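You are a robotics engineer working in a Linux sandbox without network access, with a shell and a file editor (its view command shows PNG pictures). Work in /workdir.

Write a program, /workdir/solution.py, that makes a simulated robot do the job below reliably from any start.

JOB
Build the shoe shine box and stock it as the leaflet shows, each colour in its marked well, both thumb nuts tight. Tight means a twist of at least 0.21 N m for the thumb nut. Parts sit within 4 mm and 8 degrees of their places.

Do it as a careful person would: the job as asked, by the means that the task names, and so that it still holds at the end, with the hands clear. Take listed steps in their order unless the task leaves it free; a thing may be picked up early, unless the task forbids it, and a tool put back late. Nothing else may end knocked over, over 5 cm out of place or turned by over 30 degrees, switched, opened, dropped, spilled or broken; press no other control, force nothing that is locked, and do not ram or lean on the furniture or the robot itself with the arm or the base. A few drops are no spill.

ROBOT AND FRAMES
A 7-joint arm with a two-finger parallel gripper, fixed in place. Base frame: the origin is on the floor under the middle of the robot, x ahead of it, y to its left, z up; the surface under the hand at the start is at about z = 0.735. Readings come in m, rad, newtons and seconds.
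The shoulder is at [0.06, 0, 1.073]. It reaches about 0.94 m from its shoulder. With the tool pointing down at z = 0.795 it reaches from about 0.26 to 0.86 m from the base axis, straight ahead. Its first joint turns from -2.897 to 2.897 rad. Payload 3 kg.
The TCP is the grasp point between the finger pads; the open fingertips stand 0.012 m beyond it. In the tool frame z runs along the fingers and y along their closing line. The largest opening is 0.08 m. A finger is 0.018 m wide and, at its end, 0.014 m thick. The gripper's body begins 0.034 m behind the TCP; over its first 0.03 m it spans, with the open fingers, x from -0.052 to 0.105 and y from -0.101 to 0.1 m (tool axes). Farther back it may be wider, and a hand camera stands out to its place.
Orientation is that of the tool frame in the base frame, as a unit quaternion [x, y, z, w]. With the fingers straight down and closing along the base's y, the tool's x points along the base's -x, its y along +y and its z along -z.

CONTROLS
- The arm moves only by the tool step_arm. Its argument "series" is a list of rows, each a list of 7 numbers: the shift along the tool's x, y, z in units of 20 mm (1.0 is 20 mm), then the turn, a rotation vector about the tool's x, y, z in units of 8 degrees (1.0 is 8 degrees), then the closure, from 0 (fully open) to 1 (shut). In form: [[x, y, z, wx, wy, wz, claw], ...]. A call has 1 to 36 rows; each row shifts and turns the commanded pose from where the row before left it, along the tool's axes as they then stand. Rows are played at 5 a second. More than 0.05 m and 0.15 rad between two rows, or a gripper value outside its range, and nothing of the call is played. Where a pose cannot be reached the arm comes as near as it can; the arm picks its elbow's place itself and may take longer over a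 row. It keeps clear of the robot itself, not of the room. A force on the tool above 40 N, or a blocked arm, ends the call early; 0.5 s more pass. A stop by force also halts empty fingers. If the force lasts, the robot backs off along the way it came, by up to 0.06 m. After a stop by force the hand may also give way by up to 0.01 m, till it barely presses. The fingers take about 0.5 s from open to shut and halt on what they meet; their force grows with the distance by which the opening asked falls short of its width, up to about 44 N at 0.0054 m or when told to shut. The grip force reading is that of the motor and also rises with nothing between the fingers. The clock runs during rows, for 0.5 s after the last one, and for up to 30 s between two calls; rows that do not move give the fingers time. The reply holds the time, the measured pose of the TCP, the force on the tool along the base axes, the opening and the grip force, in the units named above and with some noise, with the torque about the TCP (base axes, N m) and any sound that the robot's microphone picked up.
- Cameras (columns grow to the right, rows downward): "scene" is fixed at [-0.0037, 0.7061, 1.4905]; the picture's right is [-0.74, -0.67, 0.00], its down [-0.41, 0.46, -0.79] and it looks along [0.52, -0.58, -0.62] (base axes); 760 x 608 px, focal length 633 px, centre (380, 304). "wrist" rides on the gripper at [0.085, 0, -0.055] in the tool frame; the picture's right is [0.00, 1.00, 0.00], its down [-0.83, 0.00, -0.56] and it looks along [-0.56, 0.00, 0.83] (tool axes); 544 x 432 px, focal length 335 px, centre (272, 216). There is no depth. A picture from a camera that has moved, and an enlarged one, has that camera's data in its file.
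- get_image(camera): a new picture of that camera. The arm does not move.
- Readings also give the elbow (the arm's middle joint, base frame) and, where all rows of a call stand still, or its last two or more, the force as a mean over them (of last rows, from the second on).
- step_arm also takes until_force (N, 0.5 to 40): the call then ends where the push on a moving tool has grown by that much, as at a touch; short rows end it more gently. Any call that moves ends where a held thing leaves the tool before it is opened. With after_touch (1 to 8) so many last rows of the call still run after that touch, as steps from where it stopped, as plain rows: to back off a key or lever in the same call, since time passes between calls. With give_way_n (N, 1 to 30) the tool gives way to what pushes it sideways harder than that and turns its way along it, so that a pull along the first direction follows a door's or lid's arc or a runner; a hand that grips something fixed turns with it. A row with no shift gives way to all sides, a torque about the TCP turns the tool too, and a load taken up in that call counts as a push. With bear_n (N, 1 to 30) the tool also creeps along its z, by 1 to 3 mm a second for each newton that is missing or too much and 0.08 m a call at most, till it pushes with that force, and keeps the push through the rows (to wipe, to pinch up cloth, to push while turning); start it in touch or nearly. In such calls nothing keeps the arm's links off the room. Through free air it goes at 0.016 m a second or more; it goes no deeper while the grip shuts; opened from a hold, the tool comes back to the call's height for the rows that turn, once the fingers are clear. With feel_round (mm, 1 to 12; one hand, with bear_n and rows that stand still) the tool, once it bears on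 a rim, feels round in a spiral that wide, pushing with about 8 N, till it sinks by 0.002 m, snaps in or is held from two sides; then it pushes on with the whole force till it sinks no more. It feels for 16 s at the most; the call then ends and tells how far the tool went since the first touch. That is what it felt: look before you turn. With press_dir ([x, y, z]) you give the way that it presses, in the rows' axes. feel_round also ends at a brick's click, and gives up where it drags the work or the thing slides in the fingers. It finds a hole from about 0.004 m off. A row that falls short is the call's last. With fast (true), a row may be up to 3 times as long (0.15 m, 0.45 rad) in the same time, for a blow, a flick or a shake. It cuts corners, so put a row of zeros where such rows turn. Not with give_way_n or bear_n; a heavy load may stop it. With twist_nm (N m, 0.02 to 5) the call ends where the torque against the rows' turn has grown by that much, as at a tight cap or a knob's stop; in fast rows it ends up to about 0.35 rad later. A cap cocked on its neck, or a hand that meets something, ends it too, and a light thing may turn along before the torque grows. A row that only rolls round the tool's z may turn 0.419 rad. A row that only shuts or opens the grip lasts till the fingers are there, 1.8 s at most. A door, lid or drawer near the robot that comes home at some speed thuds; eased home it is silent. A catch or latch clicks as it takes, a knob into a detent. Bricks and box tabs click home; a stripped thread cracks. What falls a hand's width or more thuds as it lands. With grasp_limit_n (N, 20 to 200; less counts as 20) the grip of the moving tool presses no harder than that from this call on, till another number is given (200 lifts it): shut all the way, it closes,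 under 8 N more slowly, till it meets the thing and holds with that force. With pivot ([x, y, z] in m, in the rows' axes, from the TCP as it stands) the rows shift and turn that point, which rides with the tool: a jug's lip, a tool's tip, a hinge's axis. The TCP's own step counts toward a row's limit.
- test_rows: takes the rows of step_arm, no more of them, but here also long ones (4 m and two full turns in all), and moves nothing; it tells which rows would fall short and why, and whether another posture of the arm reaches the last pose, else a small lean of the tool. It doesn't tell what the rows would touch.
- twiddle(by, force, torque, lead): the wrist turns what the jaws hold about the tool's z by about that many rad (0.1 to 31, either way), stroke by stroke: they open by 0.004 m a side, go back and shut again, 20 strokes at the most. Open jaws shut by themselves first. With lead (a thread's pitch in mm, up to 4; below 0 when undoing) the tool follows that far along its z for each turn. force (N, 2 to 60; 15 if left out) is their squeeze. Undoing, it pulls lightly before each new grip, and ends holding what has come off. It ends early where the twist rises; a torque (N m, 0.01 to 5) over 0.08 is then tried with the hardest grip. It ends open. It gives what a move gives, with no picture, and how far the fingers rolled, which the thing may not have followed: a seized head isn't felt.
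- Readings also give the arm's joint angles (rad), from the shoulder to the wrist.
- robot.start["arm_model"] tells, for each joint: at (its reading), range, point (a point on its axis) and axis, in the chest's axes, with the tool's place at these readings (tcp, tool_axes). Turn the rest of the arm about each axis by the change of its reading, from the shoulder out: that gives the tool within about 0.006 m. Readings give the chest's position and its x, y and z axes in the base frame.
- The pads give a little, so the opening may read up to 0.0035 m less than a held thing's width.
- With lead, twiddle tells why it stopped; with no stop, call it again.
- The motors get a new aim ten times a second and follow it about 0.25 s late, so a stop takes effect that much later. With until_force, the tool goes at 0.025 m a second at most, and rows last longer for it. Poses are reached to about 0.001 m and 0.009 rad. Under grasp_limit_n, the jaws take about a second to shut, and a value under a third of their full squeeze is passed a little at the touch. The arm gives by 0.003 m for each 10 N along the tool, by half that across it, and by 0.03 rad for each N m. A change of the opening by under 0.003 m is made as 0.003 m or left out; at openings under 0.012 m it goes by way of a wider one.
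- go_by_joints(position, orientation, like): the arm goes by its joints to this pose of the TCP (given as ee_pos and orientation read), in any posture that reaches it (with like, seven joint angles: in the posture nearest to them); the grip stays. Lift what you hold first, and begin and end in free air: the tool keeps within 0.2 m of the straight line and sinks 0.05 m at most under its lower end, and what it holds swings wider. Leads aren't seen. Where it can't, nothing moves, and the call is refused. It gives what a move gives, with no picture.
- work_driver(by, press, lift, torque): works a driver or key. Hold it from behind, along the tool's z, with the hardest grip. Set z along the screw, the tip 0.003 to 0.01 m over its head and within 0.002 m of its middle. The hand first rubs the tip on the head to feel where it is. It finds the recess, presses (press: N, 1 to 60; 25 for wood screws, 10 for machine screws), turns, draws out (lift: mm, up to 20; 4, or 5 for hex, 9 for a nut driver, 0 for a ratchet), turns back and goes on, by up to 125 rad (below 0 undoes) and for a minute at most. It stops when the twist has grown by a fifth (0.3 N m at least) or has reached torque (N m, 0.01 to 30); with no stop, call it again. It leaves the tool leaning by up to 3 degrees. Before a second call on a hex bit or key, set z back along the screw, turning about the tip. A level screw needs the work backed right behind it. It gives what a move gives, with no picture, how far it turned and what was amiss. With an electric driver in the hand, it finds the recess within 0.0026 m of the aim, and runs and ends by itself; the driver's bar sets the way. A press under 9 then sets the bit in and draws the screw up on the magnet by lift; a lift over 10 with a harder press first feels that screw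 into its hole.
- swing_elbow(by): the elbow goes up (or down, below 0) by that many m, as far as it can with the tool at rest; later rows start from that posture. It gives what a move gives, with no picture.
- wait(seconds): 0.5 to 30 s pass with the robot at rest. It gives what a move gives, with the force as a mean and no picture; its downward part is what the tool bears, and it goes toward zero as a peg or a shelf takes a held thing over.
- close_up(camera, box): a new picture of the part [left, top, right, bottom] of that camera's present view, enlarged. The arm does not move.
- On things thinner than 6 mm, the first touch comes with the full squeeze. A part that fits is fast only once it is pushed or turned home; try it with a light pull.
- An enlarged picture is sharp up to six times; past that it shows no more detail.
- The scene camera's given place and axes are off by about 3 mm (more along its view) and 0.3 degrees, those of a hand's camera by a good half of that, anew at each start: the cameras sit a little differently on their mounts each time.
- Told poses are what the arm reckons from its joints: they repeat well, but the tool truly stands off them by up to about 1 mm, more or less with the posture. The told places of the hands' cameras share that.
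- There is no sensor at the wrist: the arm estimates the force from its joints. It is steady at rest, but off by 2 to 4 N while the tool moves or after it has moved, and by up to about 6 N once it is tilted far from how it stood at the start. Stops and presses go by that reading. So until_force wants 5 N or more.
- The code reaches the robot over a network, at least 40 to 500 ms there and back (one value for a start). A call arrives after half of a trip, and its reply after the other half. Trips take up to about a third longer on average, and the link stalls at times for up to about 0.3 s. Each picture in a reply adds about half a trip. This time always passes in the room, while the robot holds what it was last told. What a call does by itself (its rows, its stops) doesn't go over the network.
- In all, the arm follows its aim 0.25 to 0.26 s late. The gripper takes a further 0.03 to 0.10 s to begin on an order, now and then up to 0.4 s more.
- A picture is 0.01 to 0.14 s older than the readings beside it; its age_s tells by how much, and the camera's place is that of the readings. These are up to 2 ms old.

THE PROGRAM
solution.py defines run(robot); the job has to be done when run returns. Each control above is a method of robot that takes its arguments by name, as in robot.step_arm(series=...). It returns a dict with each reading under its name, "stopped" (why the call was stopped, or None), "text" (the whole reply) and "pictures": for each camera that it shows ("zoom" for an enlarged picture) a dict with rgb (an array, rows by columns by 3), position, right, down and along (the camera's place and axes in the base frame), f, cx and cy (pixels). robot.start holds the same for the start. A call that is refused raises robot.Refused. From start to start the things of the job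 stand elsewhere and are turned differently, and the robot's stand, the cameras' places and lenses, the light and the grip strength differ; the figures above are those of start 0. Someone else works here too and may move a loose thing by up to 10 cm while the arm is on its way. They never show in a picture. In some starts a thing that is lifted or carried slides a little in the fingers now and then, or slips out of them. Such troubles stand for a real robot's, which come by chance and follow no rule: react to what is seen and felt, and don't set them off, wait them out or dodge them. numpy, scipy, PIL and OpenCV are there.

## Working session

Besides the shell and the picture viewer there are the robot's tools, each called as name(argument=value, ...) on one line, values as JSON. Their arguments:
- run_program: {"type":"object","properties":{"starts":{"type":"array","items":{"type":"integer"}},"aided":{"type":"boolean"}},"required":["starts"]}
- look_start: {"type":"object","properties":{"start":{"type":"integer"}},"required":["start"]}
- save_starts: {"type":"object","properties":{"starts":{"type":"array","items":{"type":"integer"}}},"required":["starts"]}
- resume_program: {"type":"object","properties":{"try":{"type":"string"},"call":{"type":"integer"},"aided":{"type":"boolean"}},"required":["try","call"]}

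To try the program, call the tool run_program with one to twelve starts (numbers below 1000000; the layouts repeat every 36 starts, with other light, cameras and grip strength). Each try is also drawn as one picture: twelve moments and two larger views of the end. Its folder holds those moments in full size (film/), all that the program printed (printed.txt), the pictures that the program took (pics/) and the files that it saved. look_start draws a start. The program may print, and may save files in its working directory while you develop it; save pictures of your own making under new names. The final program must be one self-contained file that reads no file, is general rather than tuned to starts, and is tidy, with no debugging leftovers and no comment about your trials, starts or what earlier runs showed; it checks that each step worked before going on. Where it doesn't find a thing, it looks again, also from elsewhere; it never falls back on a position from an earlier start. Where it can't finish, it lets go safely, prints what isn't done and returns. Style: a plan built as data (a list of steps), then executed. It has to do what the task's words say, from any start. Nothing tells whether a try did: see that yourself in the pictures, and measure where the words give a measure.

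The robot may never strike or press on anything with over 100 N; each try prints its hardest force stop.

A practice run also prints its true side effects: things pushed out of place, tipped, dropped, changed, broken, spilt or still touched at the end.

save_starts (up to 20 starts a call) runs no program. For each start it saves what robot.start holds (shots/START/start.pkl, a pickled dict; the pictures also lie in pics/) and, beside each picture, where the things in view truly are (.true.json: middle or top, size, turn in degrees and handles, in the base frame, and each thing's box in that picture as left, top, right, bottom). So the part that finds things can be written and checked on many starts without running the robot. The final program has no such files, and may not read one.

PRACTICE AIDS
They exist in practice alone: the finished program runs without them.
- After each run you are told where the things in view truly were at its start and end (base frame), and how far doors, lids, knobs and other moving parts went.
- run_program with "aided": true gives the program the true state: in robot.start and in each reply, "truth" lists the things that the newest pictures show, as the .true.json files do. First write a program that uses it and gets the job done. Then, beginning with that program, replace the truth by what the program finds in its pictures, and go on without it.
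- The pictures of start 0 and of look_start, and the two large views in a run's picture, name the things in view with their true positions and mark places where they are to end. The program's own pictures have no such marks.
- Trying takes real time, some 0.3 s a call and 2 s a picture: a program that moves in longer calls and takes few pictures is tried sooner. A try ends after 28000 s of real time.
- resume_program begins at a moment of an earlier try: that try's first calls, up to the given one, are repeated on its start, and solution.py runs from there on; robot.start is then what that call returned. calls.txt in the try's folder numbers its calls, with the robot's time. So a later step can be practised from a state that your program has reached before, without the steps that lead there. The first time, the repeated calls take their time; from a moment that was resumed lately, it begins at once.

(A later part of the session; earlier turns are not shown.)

run_program(starts=[144,145,146,147,148,149,150,151,152,153,154,155], aided=true)

```text
start 144: the program ran to its end; ended at 1637 s after 832 calls; force stops 0; side effects: none; picture: runs/055_start144/film.png
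truly, at the start (base frame, m): shine box base middle [0.553, 0.07, 0.818], turned -81.0 degrees; green end panel middle [0.473, 0.499, 0.805], turned 0.0 degrees; red side panel middle [0.553, 0.342, 0.769], turned 0.0 degrees; green end panel middle [0.631, 0.5, 0.805], turned 0.0 degrees; red side panel middle [0.553, 0.297, 0.769], turned 0.0 degrees; yellow divider middle [0.552, 0.382, 0.769], turned 0.0 degrees; foot rest middle [0.552, 0.442, 0.762], turned 0.0 degrees; black polish tin middle [0.481, -0.368, 0.753], turned 7.0 degrees; black dauber middle [0.359, -0.284, 0.787], turned 125.0 degrees; brown polish tin middle [0.438, -0.172, 0.753], turned -136.0 degrees; brown dauber middle [0.622, -0.374, 0.787], turned -113.0 degrees; cream polish tin middle [0.588, -0.143, 0.753], turned -94.0 degrees; cream dauber middle [0.683, -0.379, 0.779], turned 68.0 degrees; blue bottle middle [0.616, -0.269, 0.789], turned -69.0 degrees; white bottle middle [0.372, -0.155, 0.789], turned -127.0 degrees; thumb nut middle [0.681, -0.296, 0.744], turned 151.0 degrees
truly, at the end (base frame, m): shine box base middle [0.552, 0.071, 0.818], turned -81.0 degrees; green end panel middle [0.527, 0.214, 0.811], turned 9.0 degrees; red side panel middle [0.481, 0.06, 0.775], turned -81.0 degrees; green end panel middle [0.574, -0.072, 0.811], turned -171.0 degrees; red side panel middle [0.623, 0.083, 0.775], turned 99.0 degrees; yellow divider middle [0.552, 0.071, 0.775], turned 9.0 degrees; foot rest middle [0.551, 0.07, 0.883], turned -81.0 degrees; black polish tin middle [0.523, 0.028, 0.773], turned 44.0 degrees; black dauber middle [0.504, 0.102, 0.793], turned -151.0 degrees; brown polish tin middle [0.594, 0.04, 0.773], turned -141.0 degrees; brown dauber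 middle [0.546, 0.108, 0.793], turned 17.0 degrees; cream polish tin middle [0.567, -0.016, 0.773], turned 65.0 degrees; blue bottle middle [0.504, 0.151, 0.795], turned -120.0 degrees; white bottle middle [0.571, 0.163, 0.795], turned -88.0 degrees; thumb nut middle [0.571, -0.05, 0.894], turned 61.0 degrees; thumb nut middle [0.532, 0.191, 0.894], turned 130.0 degrees
left [] calls 832 cpu 108

start 145: the program ran to its end; ended at 1610 s after 876 calls; force stops 0; side effects: none; picture: runs/055_start145/film.png
truly, at the start (base frame, m): shine box base middle [0.366, 0.459, 0.818], turned -40.0 degrees; green end panel middle [0.049, 0.746, 0.805], turned 43.0 degrees; red side panel middle [0.215, 0.685, 0.769], turned 43.0 degrees; green end panel middle [0.164, 0.854, 0.805], turned 43.0 degrees; red side panel middle [0.245, 0.652, 0.769], turned 43.0 degrees; yellow divider middle [0.187, 0.714, 0.769], turned 43.0 degrees; foot rest middle [0.146, 0.758, 0.762], turned 43.0 degrees; black polish tin middle [0.579, 0.084, 0.753], turned 29.0 degrees; black dauber middle [0.713, 0.146, 0.779], turned -135.0 degrees; brown polish tin middle [0.529, 0.206, 0.753], turned 140.0 degrees; brown dauber middle [0.537, 0.33, 0.787], turned -168.0 degrees; cream polish tin middle [0.431, 0.183, 0.75], turned 46.0 degrees; cream dauber middle [0.785, 0.171, 0.746], turned -135.0 degrees; blue bottle middle [0.658, 0.197, 0.789], turned 62.0 degrees; white bottle middle [0.727, 0.439, 0.75], turned -47.0 degrees; thumb nut middle [0.571, 0.27, 0.751], turned -68.0 degrees
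truly, at the end (base frame, m): shine box base middle [0.365, 0.458, 0.818], turned -39.0 degrees; green end panel middle [0.478, 0.366, 0.811], turned -129.0 degrees; red side panel middle [0.319, 0.403, 0.775], turned -39.0 degrees; green end panel middle [0.252, 0.549, 0.811], turned -129.0 degrees; red side panel middle [0.41, 0.515, 0.775], turned 141.0 degrees; yellow divider middle [0.364, 0.458, 0.775], turned 51.0 degrees; foot rest middle [0.365, 0.458, 0.883], turned -39.0 degrees; black polish tin middle [0.372, 0.408, 0.773], turned 51.0 degrees; black dauber middle [0.309, 0.45, 0.793], turned -69.0 degrees; brown polish tin middle [0.417, 0.462, 0.773], turned 176.0 degrees; brown dauber middle [0.336, 0.483, 0.793], turned -42.0 degrees; cream polish tin middle [0.433, 0.401, 0.773], turned 111.0 degrees; cream dauber middle [0.362, 0.515, 0.793], turned 138.0 degrees; blue bottle middle [0.276, 0.488, 0.795], turned 8.0 degrees; white bottle middle [0.319, 0.54, 0.795], turned 75.0 degrees; thumb nut middle [0.46, 0.381, 0.894], turned -148.0 degrees
left [] calls 876 cpu 141

start 146: the program ran to its end; ended at 1604 s after 816 calls; force stops 0; side effects: none; picture: runs/055_start146/film.png
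truly, at the start (base frame, m): shine box base middle [0.507, 0.344, 0.818], turned -45.0 degrees; green end panel middle [0.134, 0.621, 0.805], turned 48.0 degrees; red side panel middle [0.304, 0.572, 0.769], turned 48.0 degrees; green end panel middle [0.241, 0.737, 0.805], turned 48.0 degrees; red side panel middle [0.373, 0.511, 0.761], turned -133.0 degrees; yellow divider middle [0.275, 0.6, 0.769], turned 48.0 degrees; foot rest middle [0.231, 0.64, 0.762], turned 48.0 degrees; black polish tin middle [0.851, 0.073, 0.752], turned 33.0 degrees; black dauber middle [0.757, 0.221, 0.787], turned 27.0 degrees; brown polish tin middle [0.801, 0.26, 0.753], turned 179.0 degrees; brown dauber middle [0.631, 0.193, 0.787], turned -145.0 degrees; cream polish tin middle [0.623, 0.042, 0.753], turned 65.0 degrees; cream dauber middle [0.869, 0.132, 0.787], turned 123.0 degrees; blue bottle middle [0.705, 0.109, 0.789], turned -21.0 degrees; white bottle middle [0.727, -0.017, 0.789], turned 83.0 degrees; thumb nut middle [0.772, 0.118, 0.751], turned 67.0 degrees
truly, at the end (base frame, m): shine box base middle [0.507, 0.343, 0.818], turned -45.0 degrees; green end panel middle [0.608, 0.241, 0.811], turned 45.0 degrees; red side panel middle [0.455, 0.293, 0.775], turned -45.0 degrees; green end panel middle [0.405, 0.447, 0.811], turned 45.0 degrees; red side panel middle [0.557, 0.395, 0.775], turned 135.0 degrees; yellow divider middle [0.507, 0.344, 0.775], turned 45.0 degrees; foot rest middle [0.507, 0.343, 0.883], turned -45.0 degrees; black polish tin middle [0.509, 0.291, 0.773], turned 65.0 degrees; black dauber middle [0.451, 0.34, 0.793], turned 87.0 degrees; brown polish tin middle [0.559, 0.342, 0.773], turned -136.0 degrees; brown dauber middle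 [0.481, 0.37, 0.793], turned 5.0 degrees; cream polish tin middle [0.569, 0.282, 0.773], turned 155.0 degrees; cream dauber middle [0.51, 0.399, 0.793], turned -12.0 degrees; blue bottle middle [0.421, 0.382, 0.795], turned -81.0 degrees; white bottle middle [0.469, 0.43, 0.795], turned 98.0 degrees; thumb nut middle [0.593, 0.257, 0.894], turned -36.0 degrees
left [] calls 816 cpu 114

start 147: the program ran to its end; ended at 1465 s after 752 calls; force stops 0; side effects: none; picture: runs/055_start147/film.png
truly, at the start (base frame, m): shine box base middle [0.509, 0.385, 0.818], turned -42.0 degrees; green end panel middle [0.153, 0.633, 0.805], turned 43.0 degrees; red side panel middle [0.318, 0.57, 0.769], turned 43.0 degrees; green end panel middle [0.27, 0.74, 0.805], turned 43.0 degrees; red side panel middle [0.349, 0.537, 0.769], turned 43.0 degrees; yellow divider middle [0.291, 0.6, 0.769], turned 43.0 degrees; foot rest middle [0.251, 0.644, 0.762], turned 43.0 degrees; black polish tin middle [0.798, 0.052, 0.753], turned 132.0 degrees; black dauber middle [0.732, 0.286, 0.787], turned 88.0 degrees; brown polish tin middle [0.592, 0.063, 0.753], turned 73.0 degrees; brown dauber middle [0.863, 0.087, 0.779], turned 66.0 degrees; cream polish tin middle [0.682, 0.079, 0.753], turned -166.0 degrees; cream dauber middle [0.87, 0.144, 0.787], turned -164.0 degrees; blue bottle middle [0.568, 0.153, 0.789], turned 102.0 degrees; white bottle middle [0.825, 0.194, 0.789], turned -55.0 degrees; thumb nut middle [0.665, 0.232, 0.751], turned -143.0 degrees
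truly, at the end (base frame, m): shine box base middle [0.508, 0.384, 0.818], turned -42.0 degrees; green end panel middle [0.4, 0.481, 0.811], turned 48.0 degrees; red side panel middle [0.459, 0.331, 0.775], turned -42.0 degrees; green end panel middle [0.616, 0.288, 0.811], turned -132.0 degrees; red side panel middle [0.555, 0.438, 0.775], turned 138.0 degrees; yellow divider middle [0.507, 0.384, 0.775], turned 49.0 degrees; foot rest middle [0.508, 0.385, 0.883], turned -42.0 degrees; black polish tin middle [0.513, 0.332, 0.773], turned 135.0 degrees; black dauber middle [0.452, 0.378, 0.793], turned 139.0 degrees; brown polish tin middle [0.561, 0.386, 0.773], turned 165.0 degrees; brown dauber middle [0.48, 0.409, 0.793], turned 159.0 degrees; cream polish tin middle [0.573, 0.326, 0.773], turned -76.0 degrees; blue bottle middle [0.42, 0.418, 0.795], turned 42.0 degrees; white bottle middle [0.466, 0.468, 0.795], turned -157.0 degrees; thumb nut middle [0.599, 0.303, 0.894], turned 35.0 degrees; thumb nut middle [0.417, 0.465, 0.894], turned 126.0 degrees
left [] calls 752 cpu 102

start 148: the program ran to its end; ended at 1771 s after 947 calls; force stops 0; side effects: none; picture: runs/055_start148/film.png
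truly, at the start (base frame, m): shine box base middle [0.501, 0.527, 0.818], turned -49.0 degrees; green end panel middle [0.115, 0.736, 0.805], turned 47.0 degrees; red side panel middle [0.285, 0.686, 0.769], turned 47.0 degrees; green end panel middle [0.223, 0.851, 0.805], turned 47.0 degrees; red side panel middle [0.318, 0.655, 0.769], turned 47.0 degrees; yellow divider middle [0.256, 0.713, 0.769], turned 47.0 degrees; foot rest middle [0.212, 0.754, 0.762], turned 47.0 degrees; black polish tin middle [0.628, 0.296, 0.753], turned 94.0 degrees; black dauber middle [0.647, 0.233, 0.787], turned -102.0 degrees; brown polish tin middle [0.539, 0.171, 0.753], turned 97.0 degrees; brown dauber middle [0.71, 0.455, 0.779], turned -168.0 degrees; cream polish tin middle [0.61, 0.131, 0.753], turned -50.0 degrees; cream dauber middle [0.794, 0.286, 0.787], turned -21.0 degrees; blue bottle middle [0.772, 0.35, 0.789], turned -38.0 degrees; white bottle middle [0.533, 0.289, 0.75], turned -140.0 degrees; thumb nut middle [0.897, 0.263, 0.743], turned -6.0 degrees
truly, at the end (base frame, m): shine box base middle [0.5, 0.527, 0.818], turned -49.0 degrees; green end panel middle [0.405, 0.637, 0.811], turned 41.0 degrees; red side panel middle [0.445, 0.48, 0.775], turned -49.0 degrees; green end panel middle [0.596, 0.418, 0.811], turned 41.0 degrees; red side panel middle [0.555, 0.575, 0.775], turned 131.0 degrees; yellow divider middle [0.5, 0.527, 0.775], turned 41.0 degrees; foot rest middle [0.5, 0.528, 0.883], turned -49.0 degrees; black polish tin middle [0.498, 0.474, 0.773], turned 149.0 degrees; black dauber middle [0.443, 0.529, 0.793], turned -46.0 degrees; brown polish tin middle [0.553, 0.522, 0.773], turned 127.0 degrees; brown dauber middle [0.476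, 0.556, 0.793], turned -83.0 degrees; cream polish tin middle [0.558, 0.46, 0.773], turned 21.0 degrees; cream dauber middle [0.508, 0.583, 0.793], turned -175.0 degrees; blue bottle middle [0.417, 0.571, 0.795], turned -27.0 degrees; white bottle middle [0.469, 0.617, 0.795], turned 164.0 degrees; thumb nut middle [0.58, 0.435, 0.894], turned 63.0 degrees
truly, parts that move: light switch rocker turns from -7 (shut) to 7 (open) degrees: 7 at the start, 7 to 7 on the way, 7 at the end
left [] calls 947 cpu 146

start 149: the program ran to its end; ended at 1406 s after 770 calls; force stops 0; side effects: none; picture: runs/055_start149/film.png
truly, at the start (base frame, m): shine box base middle [0.391, 0.341, 0.818], turned -53.0 degrees; green end panel middle [0.03, 0.579, 0.805], turned 45.0 degrees; red side panel middle [0.198, 0.523, 0.769], turned 45.0 degrees; green end panel middle [0.142, 0.691, 0.805], turned 45.0 degrees; red side panel middle [0.23, 0.491, 0.769], turned 45.0 degrees; yellow divider middle [0.17, 0.552, 0.769], turned 45.0 degrees; foot rest middle [0.127, 0.594, 0.762], turned 45.0 degrees; black polish tin middle [0.696, 0.007, 0.753], turned 1.0 degrees; black dauber middle [0.636, -0.072, 0.779], turned 81.0 degrees; brown polish tin middle [0.601, 0.045, 0.753], turned 45.0 degrees; brown dauber middle [0.759, 0.199, 0.779], turned 31.0 degrees; cream polish tin middle [0.583, -0.035, 0.753], turned 124.0 degrees; cream dauber middle [0.751, 0.045, 0.779], turned -169.0 degrees; blue bottle middle [0.578, 0.105, 0.789], turned 112.0 degrees; white bottle middle [0.745, 0.112, 0.789], turned -78.0 degrees; thumb nut middle [0.596, 0.228, 0.751], turned -105.0 degrees
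truly, at the end (base frame, m): shine box base middle [0.39, 0.341, 0.818], turned -54.0 degrees; green end panel middle [0.476, 0.223, 0.811], turned 36.0 degrees; red side panel middle [0.333, 0.298, 0.775], turned -54.0 degrees; green end panel middle [0.305, 0.457, 0.811], turned 36.0 degrees; red side panel middle [0.448, 0.383, 0.775], turned 126.0 degrees; yellow divider middle [0.391, 0.34, 0.775], turned 36.0 degrees; foot rest middle [0.391, 0.34, 0.883], turned -54.0 degrees; black polish tin middle [0.384, 0.29, 0.773], turned -53.0 degrees; black dauber middle [0.334, 0.347, 0.793], turned 148.0 degrees; brown polish tin middle [0.441, 0.331, 0.773], turned 126.0 degrees; brown dauber middle [0.369, 0.371, 0.793], turned 143.0 degrees; cream polish tin middle [0.443, 0.271, 0.773], turned 115.0 degrees; cream dauber middle [0.402, 0.397, 0.793], turned -163.0 degrees; blue bottle middle [0.311, 0.392, 0.795], turned 133.0 degrees; white bottle middle [0.366, 0.432, 0.795], turned -86.0 degrees; thumb nut middle [0.318, 0.439, 0.894], turned 0.0 degrees
left [] calls 770 cpu 107

start 150: the program ran to its end; ended at 2112 s after 1164 calls; force stops 0; side effects: none; picture: runs/055_start150/film.png
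truly, at the start (base frame, m): shine box base middle [0.422, 0.37, 0.818], turned -43.0 degrees; green end panel middle [0.047, 0.6, 0.805], turned 47.0 degrees; red side panel middle [0.216, 0.549, 0.769], turned 47.0 degrees; green end panel middle [0.155, 0.715, 0.805], turned 47.0 degrees; red side panel middle [0.249, 0.518, 0.769], turned 47.0 degrees; yellow divider middle [0.187, 0.577, 0.769], turned 47.0 degrees; foot rest middle [0.143, 0.618, 0.762], turned 47.0 degrees; black polish tin middle [0.607, 0.038, 0.753], turned 56.0 degrees; black dauber middle [0.683, -0.03, 0.779], turned 173.0 degrees; brown polish tin middle [0.484, 0.14, 0.753], turned -145.0 degrees; brown dauber middle [0.656, 0.314, 0.787], turned 8.0 degrees; cream polish tin middle [0.536, 0.188, 0.753], turned -109.0 degrees; cream dauber middle [0.8, 0.234, 0.779], turned -5.0 degrees; blue bottle middle [0.727, 0.26, 0.789], turned 133.0 degrees; white bottle middle [0.877, 0.217, 0.75], turned 137.0 degrees; thumb nut middle [0.677, 0.119, 0.751], turned -51.0 degrees
truly, at the end (base frame, m): shine box base middle [0.421, 0.369, 0.818], turned -43.0 degrees; green end panel middle [0.315, 0.468, 0.811], turned 47.0 degrees; red side panel middle [0.371, 0.317, 0.775], turned -43.0 degrees; green end panel middle [0.527, 0.271, 0.811], turned -133.0 degrees; red side panel middle [0.47, 0.423, 0.775], turned -43.0 degrees; yellow divider middle [0.421, 0.37, 0.775], turned 47.0 degrees; foot rest middle [0.421, 0.37, 0.883], turned -43.0 degrees; black polish tin middle [0.425, 0.318, 0.773], turned 130.0 degrees; black dauber middle [0.366, 0.365, 0.793], turned -110.0 degrees; brown polish tin middle [0.474, 0.369, 0.773], turned -128.0 degrees; brown dauber middle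 [0.394, 0.396, 0.793], turned 115.0 degrees; cream polish tin middle [0.486, 0.31, 0.773], turned -2.0 degrees; blue bottle middle [0.334, 0.405, 0.795], turned 45.0 degrees; white bottle middle [0.379, 0.455, 0.795], turned -115.0 degrees; thumb nut middle [0.51, 0.286, 0.894], turned -130.0 degrees; thumb nut middle [0.332, 0.453, 0.894], turned 175.0 degrees
left [] calls 1164 cpu 363

start 151: the program ran to its end; ended at 443 s after 161 calls; force stops 0; side effects: none; picture: runs/055_start151/film.png
truly, at the start (base frame, m): shine box base middle [0.492, 0.359, 0.818], turned -32.0 degrees; green end panel middle [0.13, 0.627, 0.805], turned 41.0 degrees; red side panel middle [0.294, 0.56, 0.769], turned 41.0 degrees; green end panel middle [0.249, 0.731, 0.805], turned 41.0 degrees; red side panel middle [0.324, 0.526, 0.769], turned 41.0 degrees; yellow divider middle [0.268, 0.59, 0.769], turned 41.0 degrees; foot rest middle [0.228, 0.635, 0.762], turned 41.0 degrees; black polish tin middle [0.781, 0.007, 0.752], turned 172.0 degrees; black dauber middle [0.677, 0.196, 0.787], turned 143.0 degrees; brown polish tin middle [0.684, -0.045, 0.753], turned 66.0 degrees; brown dauber middle [0.902, 0.171, 0.787], turned 26.0 degrees; cream polish tin middle [0.619, 0.034, 0.753], turned -176.0 degrees; cream dauber middle [0.572, 0.091, 0.787], turned -120.0 degrees; blue bottle middle [0.718, 0.274, 0.789], turned -179.0 degrees; white bottle middle [0.811, 0.206, 0.789], turned -9.0 degrees; thumb nut middle [0.858, 0.119, 0.751], turned -29.0 degrees
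truly, at the end (base frame, m): shine box base middle [0.492, 0.359, 0.818], turned -32.0 degrees; green end panel middle [0.13, 0.627, 0.805], turned 41.0 degrees; red side panel middle [0.294, 0.56, 0.769], turned 41.0 degrees; green end panel middle [0.249, 0.731, 0.805], turned 41.0 degrees; red side panel middle [0.324, 0.526, 0.769], turned 41.0 degrees; yellow divider middle [0.268, 0.59, 0.769], turned 41.0 degrees; foot rest middle [0.228, 0.635, 0.762], turned 41.0 degrees; black polish tin middle [0.781, 0.007, 0.752], turned 172.0 degrees; black dauber middle [0.677, 0.196, 0.787], turned 143.0 degrees; brown polish tin middle [0.684, -0.045, 0.753], turned 66.0 degrees; brown dauber middle [0.902, 0.171, 0.787], turned 26.0 degrees; cream polish tin middle [0.592, 0.253, 0.759], turned -76.0 degrees; cream dauber middle [0.572, 0.091, 0.787], turned -120.0 degrees; blue bottle middle [0.718, 0.274, 0.789], turned -179.0 degrees; white bottle middle [0.811, 0.206, 0.789], turned -9.0 degrees; thumb nut middle [0.858, 0.119, 0.751], turned -29.0 degrees
left [1, 2, 3, 4, 5, 6, 7, 8, 9, 10, 11, 12, 13, 14, 15, 16, 17, 18, 19, 20, 21, 22] calls 161 cpu 1344

start 152: the program ran to its end; ended at 1583 s after 813 calls; force stops 0; side effects: none; picture: runs/055_start152/film.png
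truly, at the start (base frame, m): shine box base middle [0.365, 0.465, 0.818], turned -45.0 degrees; green end panel middle [0.031, 0.714, 0.805], turned 44.0 degrees; red side panel middle [0.198, 0.656, 0.769], turned 44.0 degrees; green end panel middle [0.144, 0.824, 0.805], turned 44.0 degrees; red side panel middle [0.229, 0.623, 0.769], turned 44.0 degrees; yellow divider middle [0.17, 0.684, 0.769], turned 44.0 degrees; foot rest middle [0.128, 0.727, 0.762], turned 44.0 degrees; black polish tin middle [0.627, 0.06, 0.751], turned 158.0 degrees; black dauber middle [0.81, 0.261, 0.787], turned 100.0 degrees; brown polish tin middle [0.513, 0.153, 0.753], turned 174.0 degrees; brown dauber middle [0.752, 0.212, 0.787], turned -15.0 degrees; cream polish tin middle [0.565, 0.23, 0.753], turned 136.0 degrees; cream dauber middle [0.525, 0.34, 0.779], turned -101.0 degrees; blue bottle middle [0.481, 0.263, 0.789], turned -172.0 degrees; white bottle middle [0.742, 0.342, 0.789], turned 79.0 degrees; thumb nut middle [0.583, 0.401, 0.744], turned -45.0 degrees
truly, at the end (base frame, m): shine box base middle [0.364, 0.464, 0.818], turned -45.0 degrees; green end panel middle [0.467, 0.362, 0.811], turned 45.0 degrees; red side panel middle [0.313, 0.413, 0.775], turned -45.0 degrees; green end panel middle [0.261, 0.566, 0.811], turned -135.0 degrees; red side panel middle [0.414, 0.515, 0.775], turned 135.0 degrees; yellow divider middle [0.363, 0.464, 0.775], turned 46.0 degrees; foot rest middle [0.364, 0.464, 0.883], turned -45.0 degrees; black polish tin middle [0.365, 0.412, 0.773], turned -107.0 degrees; black dauber middle [0.307, 0.461, 0.793], turned 174.0 degrees; brown polish tin middle [0.415, 0.462, 0.773], turned -171.0 degrees; brown dauber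 middle [0.337, 0.491, 0.793], turned 105.0 degrees; cream polish tin middle [0.426, 0.402, 0.773], turned -83.0 degrees; cream dauber middle [0.366, 0.52, 0.793], turned -101.0 degrees; blue bottle middle [0.278, 0.502, 0.795], turned -160.0 degrees; white bottle middle [0.326, 0.551, 0.795], turned 64.0 degrees; thumb nut middle [0.277, 0.55, 0.894], turned 35.0 degrees
left [] calls 813 cpu 113

start 153: the program ran to its end; ended at 1547 s after 849 calls; force stops 0; side effects: none; picture: runs/055_start153/film.png
truly, at the start (base frame, m): shine box base middle [0.448, 0.391, 0.818], turned -54.0 degrees; green end panel middle [0.112, 0.674, 0.805], turned 41.0 degrees; red side panel middle [0.275, 0.606, 0.769], turned 41.0 degrees; green end panel middle [0.232, 0.778, 0.805], turned 41.0 degrees; red side panel middle [0.304, 0.572, 0.769], turned 41.0 degrees; yellow divider middle [0.249, 0.637, 0.769], turned 41.0 degrees; foot rest middle [0.21, 0.682, 0.762], turned 41.0 degrees; black polish tin middle [0.66, -0.012, 0.753], turned -81.0 degrees; black dauber middle [0.874, 0.232, 0.779], turned -168.0 degrees; brown polish tin middle [0.552, 0.148, 0.753], turned -45.0 degrees; brown dauber middle [0.782, 0.201, 0.787], turned 50.0 degrees; cream polish tin middle [0.591, 0.233, 0.753], turned -131.0 degrees; cream dauber middle [0.579, 0.039, 0.779], turned 140.0 degrees; blue bottle middle [0.712, 0.327, 0.789], turned -48.0 degrees; white bottle middle [0.853, 0.17, 0.789], turned 37.0 degrees; thumb nut middle [0.602, 0.105, 0.751], turned 127.0 degrees
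truly, at the end (base frame, m): shine box base middle [0.448, 0.391, 0.818], turned -54.0 degrees; green end panel middle [0.532, 0.273, 0.811], turned 36.0 degrees; red side panel middle [0.506, 0.434, 0.775], turned 126.0 degrees; green end panel middle [0.362, 0.508, 0.811], turned -144.0 degrees; red side panel middle [0.389, 0.349, 0.775], turned -54.0 degrees; yellow divider middle [0.448, 0.392, 0.775], turned 36.0 degrees; foot rest middle [0.448, 0.391, 0.883], turned -54.0 degrees; black polish tin middle [0.44, 0.339, 0.773], turned -60.0 degrees; black dauber middle [0.391, 0.396, 0.793], turned -117.0 degrees; brown polish tin middle [0.498, 0.381, 0.773], turned 21.0 degrees; brown dauber middle [0.426, 0.422, 0.793], turned 161.0 degrees; cream polish tin middle [0.5, 0.32, 0.773], turned 8.0 degrees; cream dauber middle [0.46, 0.447, 0.793], turned 146.0 degrees; blue bottle middle [0.369, 0.442, 0.795], turned -42.0 degrees; white bottle middle [0.423, 0.483, 0.795], turned 148.0 degrees; thumb nut middle [0.376, 0.489, 0.894], turned 165.0 degrees
left [] calls 849 cpu 117

start 154: the program ran to its end; ended at 1503 s after 795 calls; force stops 0; side effects: none; picture: runs/055_start154/film.png
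truly, at the start (base frame, m): shine box base middle [0.45, 0.392, 0.818], turned -42.0 degrees; green end panel middle [0.059, 0.616, 0.805], turned 44.0 degrees; red side panel middle [0.226, 0.559, 0.769], turned 44.0 degrees; green end panel middle [0.171, 0.727, 0.805], turned 44.0 degrees; red side panel middle [0.257, 0.526, 0.769], turned 44.0 degrees; yellow divider middle [0.198, 0.587, 0.769], turned 44.0 degrees; foot rest middle [0.156, 0.63, 0.762], turned 44.0 degrees; black polish tin middle [0.594, -0.034, 0.753], turned 104.0 degrees; black dauber middle [0.564, 0.209, 0.787], turned -99.0 degrees; brown polish tin middle [0.458, 0.09, 0.751], turned 132.0 degrees; brown dauber middle [0.747, 0.152, 0.787], turned 160.0 degrees; cream polish tin middle [0.804, 0.182, 0.753], turned -173.0 degrees; cream dauber middle [0.643, 0.287, 0.787], turned 130.0 degrees; blue bottle middle [0.767, 0.09, 0.789], turned 141.0 degrees; white bottle middle [0.671, 0.053, 0.789], turned 146.0 degrees; thumb nut middle [0.699, 0.335, 0.744], turned 168.0 degrees
truly, at the end (base frame, m): shine box base middle [0.45, 0.391, 0.818], turned -42.0 degrees; green end panel middle [0.342, 0.488, 0.811], turned 48.0 degrees; red side panel middle [0.402, 0.337, 0.775], turned -42.0 degrees; green end panel middle [0.557, 0.294, 0.811], turned -132.0 degrees; red side panel middle [0.498, 0.445, 0.775], turned 138.0 degrees; yellow divider middle [0.45, 0.391, 0.775], turned 48.0 degrees; foot rest middle [0.45, 0.391, 0.883], turned -42.0 degrees; black polish tin middle [0.454, 0.339, 0.773], turned 47.0 degrees; black dauber middle [0.393, 0.385, 0.793], turned -66.0 degrees; brown polish tin middle [0.502, 0.391, 0.773], turned -166.0 degrees; brown dauber middle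 [0.421, 0.416, 0.793], turned -77.0 degrees; cream polish tin middle [0.515, 0.333, 0.773], turned -170.0 degrees; cream dauber middle [0.45, 0.448, 0.793], turned 118.0 degrees; blue bottle middle [0.362, 0.424, 0.795], turned 97.0 degrees; white bottle middle [0.407, 0.474, 0.795], turned 164.0 degrees; thumb nut middle [0.359, 0.472, 0.894], turned -179.0 degrees
left [] calls 795 cpu 118

start 155: the program ran to its end; ended at 1525 s after 836 calls; force stops 0; side effects: none; picture: runs/055_start155/film.png
truly, at the start (base frame, m): shine box base middle [0.579, 0.075, 0.818], turned -84.0 degrees; green end panel middle [0.454, 0.494, 0.805], turned 0.0 degrees; red side panel middle [0.533, 0.336, 0.769], turned 0.0 degrees; green end panel middle [0.612, 0.494, 0.805], turned 0.0 degrees; red side panel middle [0.533, 0.291, 0.769], turned 0.0 degrees; yellow divider middle [0.533, 0.376, 0.769], turned 0.0 degrees; foot rest middle [0.533, 0.436, 0.762], turned 0.0 degrees; black polish tin middle [0.436, -0.4, 0.751], turned 25.0 degrees; black dauber middle [0.458, -0.264, 0.787], turned 67.0 degrees; brown polish tin middle [0.412, -0.201, 0.753], turned -25.0 degrees; brown dauber middle [0.587, -0.433, 0.748], turned -170.0 degrees; cream polish tin middle [0.488, -0.178, 0.753], turned 177.0 degrees; cream dauber middle [0.682, -0.381, 0.787], turned -110.0 degrees; blue bottle middle [0.587, -0.142, 0.789], turned -97.0 degrees; white bottle middle [0.543, -0.406, 0.781], turned 35.0 degrees; thumb nut middle [0.556, -0.229, 0.751], turned 141.0 degrees
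truly, at the end (base frame, m): shine box base middle [0.579, 0.074, 0.818], turned -84.0 degrees; green end panel middle [0.565, 0.218, 0.811], turned 6.0 degrees; red side panel middle [0.507, 0.067, 0.775], turned -84.0 degrees; green end panel middle [0.594, -0.07, 0.811], turned -174.0 degrees; red side panel middle [0.651, 0.082, 0.775], turned 96.0 degrees; yellow divider middle [0.579, 0.074, 0.775], turned 6.0 degrees; foot rest middle [0.58, 0.074, 0.883], turned -84.0 degrees; black polish tin middle [0.547, 0.032, 0.773], turned 137.0 degrees; black dauber middle [0.534, 0.107, 0.793], turned 132.0 degrees; brown polish tin middle [0.619, 0.039, 0.773], turned 11.0 degrees; brown dauber middle [0.576, 0.112, 0.793], turned 3.0 degrees; cream polish tin middle [0.588, -0.014, 0.773], turned -147.0 degrees; cream dauber middle [0.618, 0.116, 0.793], turned -104.0 degrees; blue bottle middle [0.537, 0.159, 0.795], turned -151.0 degrees; white bottle middle [0.604, 0.165, 0.795], turned 56.0 degrees; thumb nut middle [0.567, 0.195, 0.894], turned -167.0 degrees
left [] calls 836 cpu 122
```

```bash
cd /workdir; for d in runs/055_*; do echo $d; grep -h '^!!' $d/log.txt | cut -c1-200; done
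```

```text
runs/055_start144
!! #383 the far side panel, cleats inward: the red side panel stops 17 mm over its seat
!! #832 The box is built and stocked, and both nuts are tight.
runs/055_start145
!! #168 set down white bottle
!! #323 set down cream dauber
!! #457 the far side panel, cleats inward: the red side panel stops 32 mm over its seat
!! #876 The box is built and stocked, and both nuts are tight.
runs/055_start146
!! #816 The box is built and stocked, and both nuts are tight.
runs/055_start147
!! #752 The box is built and stocked, and both nuts are tight.
runs/055_start148
!! #164 lost white bottle near [0.54 0.28 0.77]
!! #192 set down white bottle
!! #619 an end panel into its slots: the green end panel stops 46 mm over its seat
!! #716 a thumb nut onto its stud: the yellow thumb nut is not where it was
!! #727 lost yellow thumb nut near [0.83 0.22 0.75]
!! #947 The box is built and stocked, and both nuts are tight.
runs/055_start149
!! #770 The box is built and stocked, and both nuts are tight.
runs/055_start150
!! #132 lost black tin near [0.61 0.04 0.85]
!! #132 a tin into its well: the black tin has left the fingers
!! #162 lost black tin near [0.61 0.04 0.97]
!! #162 a tin into its well: the black tin has left the fingers
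!! #190 lost black tin near [0.63 0.04 0.82]
!! #190 a tin into its well: the black tin has left the fingers
!! #245 make room white bottle
!! #245 set aside cream dauber
!! #261 set down cream dauber
!! #263 lost cream dauber near [0.8  0.23 0.89]
!! #263 a bottle into its well: the cream dauber has left the fingers
!! #282 make room white bottle
!! #282 set aside cream dauber
!! #298 set down cream dauber
!! #327 set down white bottle
!! #404 lost blue bottle near [0.59 0.34 0.98]
!! #404 a bottle into its well: the blue bottle has left the fingers
!! #608 lost red side panel near [0.28 0.52 0.95]
!! #608 the far side panel, cleats inward: the red side panel has left the fingers
!! #649 set down red side panel
!! #681 set down red side panel
!! #1164 The box is built and stocked, and both nuts are tight.
runs/055_start151
!! #70 lost cream tin near [0.6  0.14 0.94]
!! #70 a tin into its well: the cream tin has left the fingers
!! #98 make room cream tin
!! #98 a tin into its well: there is no way to take the cream tin
!! #108 make room cream tin
!! #108 a tin into its well: there is no way to take the cream tin
!! #118 make room cream tin
!! #118 a tin into its well: there is no way to take the cream tin
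!! #128 make room cream tin
!! #128 a tin into its well: there is no way to take the cream tin
!! #138 make room cream tin
!! #138 a tin into its well: there is no way to take the cream tin
!! #148 make room cream tin
!! #148 a tin into its well: there is no way to take the cream tin
!! #158 make room cream tin
!! #158 a tin into its well: there is no way to take the cream tin
!! #161 Not done: a tin into its well; a tin into its well; a tin into its well; a bottle into its well; a bottle into its well; a dauber into its well; a dauber into its well; a dauber into its well;
runs/055_start152
!! #66 lost cream tin near [0.56 0.23 0.86]
!! #66 a tin into its well: the cream tin has left the fingers
!! #813 The box is built and stocked, and both nuts are tight.
runs/055_start153
!! #417 the near side panel, cleats inward: the red side panel stops 18 mm over its seat
!! #443 the near side panel, cleats inward: the red side panel stops 16 mm over its seat
!! #446 set down red side panel
!! #849 The box is built and stocked, and both nuts are tight.
runs/055_start154
!! #795 The box is built and stocked, and both nuts are tight.
runs/055_start155
!! #241 set down brown dauber
!! #836 The box is built and stocked, and both nuts are tight.
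```

```bash
cd /workdir; cut -c1-260 runs/055_start151/log.txt | head -90
```

```text
STEP 0  finding the base and the parts call 0 cpu 2
   #47 identify 
   #47 identify 
explored: cpu 27 fixtures 4 mount [1.0 -0.2 3.0 | 0.01 -0.02 -0.06] ['cream', 'brown', 'black', 'white', 'blue', 'brown', 'cream', 'black'] 
    black tin [ 432 -143   17] t21; brown tin [ 379 -239   19] t1; cream tin [ 281 -207   20] t178; blue bottle [237  49  54] t0; white bottle [352  41  54] t0; black dauber [244 -39  49] t1; brown dauber [448  61  52] t1; cream dauber [ 212 -183   51] t1; red
STEP 1 cream a tin into its well call 48 cpu 27
   #57 refit cream tin q0.75 n330 [-0.2 -0.3 0.1 | 0.17 2.39 -0.00] tilt 179
   #57 locate cream tin q0.78 n458 [0.7 -0.3 21.7 | 179.93 -0.00 -3.52] tilt 0
   #57 refit cream tin q0.77 n458 [-0.0 -0.1 0.0 | 0.00 0.00 0.00] tilt 0
   #57 advance cream tin at [280.9 -206.9 8.5 | -0.02 -0.00 77.00] cpu 29
!  #57 take cream tin cost 2.7 gap 58 hold [1.4 0.0 21.9 | 0.00 10.00 0.00] tool z [-0.17  0.   -0.98]
   #61 refit cream tin q0.79 n146 [0.6 -0.0 -0.6 | -0.06 -0.27 0.00] tilt 0
   #61 refit cream tin q0.77 n608 [0.1 0.1 -0.1 | 0.19 0.08 -0.00] tilt 0
   #63 refit cream tin q0.78 n147 [0.4 0.2 -0.4 | -0.26 -0.37 -0.00] tilt 0
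   #63 refit cream tin q0.76 n755 [0.0 0.1 -0.0 | 0.16 -0.03 0.00] tilt 0
   #65 shut gap 42.3 force [-0.87 -1.95  3.02]
   T #66 held cream polish tin in tool [-0.8  0.2 13.1], believed [-0.6  0.  11.4] tilt 0
   #67 lifted gap 42.3
   #67 gap 42.3
   #68 load q0.57 n123 [-0.6 -0.0 -0.0 | 0.01 0.23 -0.00]
   #70 go_by_joints: heard: thud / stopped: the held thing left the tool; the commanded pose is now the measured one [-3.4, 3.0, 1.4] [-0.15, -0.4, 0.06]
   T #70 cream polish tin moved [0.62, 0.034, 0.934] -> [0.592, 0.253, 0.759] tilt 0 -> 0 yaw -175.0 -> -76.0 (tcp [0.59 0.25 0.95])
!! #70 lost cream tin near [0.6  0.14 0.94]
!! #70 a tin into its well: the cream tin has left the fingers
STEP 1 cream a tin into its well call 71 cpu 33
   #83 identify ['cream tin [0.59 0.25 0.76] t173']
   #92 refit cream tin q0.80 n219 [0.4 -0.0 0.8 | -1.22 -6.84 -0.00] tilt 180
   #92 locate cream tin q0.80 n332 [-2.1 0.5 22.3 | 178.54 -0.07 10.67] tilt 0
   #92 refit cream tin q0.80 n332 [0.0 -0.0 0.0 | 0.00 0.00 0.00] tilt 0
   #98 refit cream tin q0.82 n243 [-0.1 0.1 0.3 | 0.52 0.20 -0.00] tilt 1
   #98 locate cream tin q0.82 n243 [-0.1 0.1 0.3 | 0.52 0.20 -0.00] tilt 1
   #98 refit cream tin q0.82 n242 [0.1 -0.2 0.0 | 0.00 0.00 0.00] tilt 0
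   #98 advance cream tin at [141.1 -35.7 14.5 | -0.01 -0.00 55.80] cpu 37
!! #98 make room cream tin
!! #98 a tin into its well: there is no way to take the cream tin
STEP 1 cream a tin into its well call 99 cpu 237
   #108 refit cream tin q0.81 n242 [-0.3 0.2 0.2 | 0.48 0.40 -0.00] tilt 1
   #108 locate cream tin q0.81 n242 [-0.3 0.2 0.2 | 0.48 0.40 -0.00] tilt 1
   #108 refit cream tin q0.81 n242 [0.1 -0.1 0.0 | 0.00 0.00 0.00] tilt 0
   #108 advance cream tin at [141.0 -35.8 14.7 | -0.01 -0.00 55.80] cpu 238
!! #108 make room cream tin
!! #108 a tin into its well: there is no way to take the cream tin
STEP 1 cream a tin into its well call 109 cpu 428
   #118 refit cream tin q0.82 n241 [0.1 0.3 -0.8 | 0.29 0.31 0.00] tilt 0
   #118 locate cream tin q0.82 n241 [0.1 0.3 -0.8 | 0.29 0.31 0.00] tilt 0
   #118 refit cream tin q0.82 n241 [0.1 -0.1 0.0 | 0.00 0.00 0.00] tilt 0
   #118 advance cream tin at [140.9 -35.5 13.9 | -0.01 -0.00 55.80] cpu 429
!! #118 make room cream tin
!! #118 a tin into its well: there is no way to take the cream tin
STEP 1 cream a tin into its well call 119 cpu 615
   #128 refit cream tin q0.82 n242 [-0.2 0.0 0.7 | 0.50 0.23 -0.00] tilt 1
   #128 locate cream tin q0.82 n242 [-0.2 0.0 0.7 | 0.50 0.23 -0.00] tilt 1
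   #128 refit cream tin q0.82 n242 [0.1 -0.1 0.0 | 0.00 0.00 0.00] tilt 0
   #128 advance cream tin at [140.9 -35.7 14.7 | -0.01 -0.00 55.80] cpu 616
!! #128 make room cream tin
!! #128 a tin into its well: there is no way to take the cream tin
STEP 1 cream a tin into its well call 129 cpu 803
   #138 refit cream tin q0.82 n242 [0.1 -0.1 -0.2 | 0.42 -0.04 0.00] tilt 0
   #138 locate cream tin q0.82 n242 [0.1 -0.1 -0.2 | 0.42 -0.04 0.00] tilt 0
   #138 refit cream tin q0.82 n241 [-0.0 -0.1 0.0 | 0.00 0.00 0.00] tilt 0
   #138 advance cream tin at [141.2 -35.7 14.5 | -0.01 -0.00 55.80] cpu 804
!! #138 make room cream tin
!! #138 a tin into its well: there is no way to take the cream tin
STEP 1 cream a tin into its well call 139 cpu 983
   #148 refit cream tin q0.83 n243 [0.1 0.2 -0.3 | 0.43 -0.15 -0.00] tilt 0
   #148 locate cream tin q0.83 n243 [0.1 0.2 -0.3 | 0.43 -0.15 -0.00] tilt 0
   #148 refit cream tin q0.83 n241 [-0.0 -0.1 0.0 | 0.00 -0.00 0.00] tilt 0
   #148 advance cream tin at [141.2 -35.7 14.2 | -0.01 -0.00 55.80] cpu 984
!! #148 make room cream tin
!! #148 a tin into its well: there is no way to take the cream tin
STEP 1 cream a tin into its well call 149 cpu 1156
   #158 refit cream tin q0.83 n240 [0.2 0.2 -0.2 | 0.28 -0.17 0.00] tilt 0
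   #158 locate cream tin q0.83 n240 [0.2 0.2 -0.2 | 0.28 -0.17 0.00] tilt 0
   #158 refit cream tin q0.83 n241 [-0.0 -0.1 0.0 | 0.00 -0.00 0.00] tilt 0
   #158 advance cream tin at [141.1 -35.5 14.0 | -0.01 -0.00 55.80] cpu 1157
!! #158 make room cream tin
!! #158 a tin into its well: there is no way to take the cream tin
!! #161 Not done: a tin into its well; a tin into its well; a tin into its well; a bottle into its well; a bottle into its well; a dauber into its well; a dauber into its well; a dauber into its well; checking the stock; the far side panel, cleats inward; the 
left [1, 2, 3, 4, 5, 6, 7, 8, 9, 10, 11, 12, 13, 14, 15, 16, 17, 18, 19, 20, 21, 22] calls 161 cpu 1344
```

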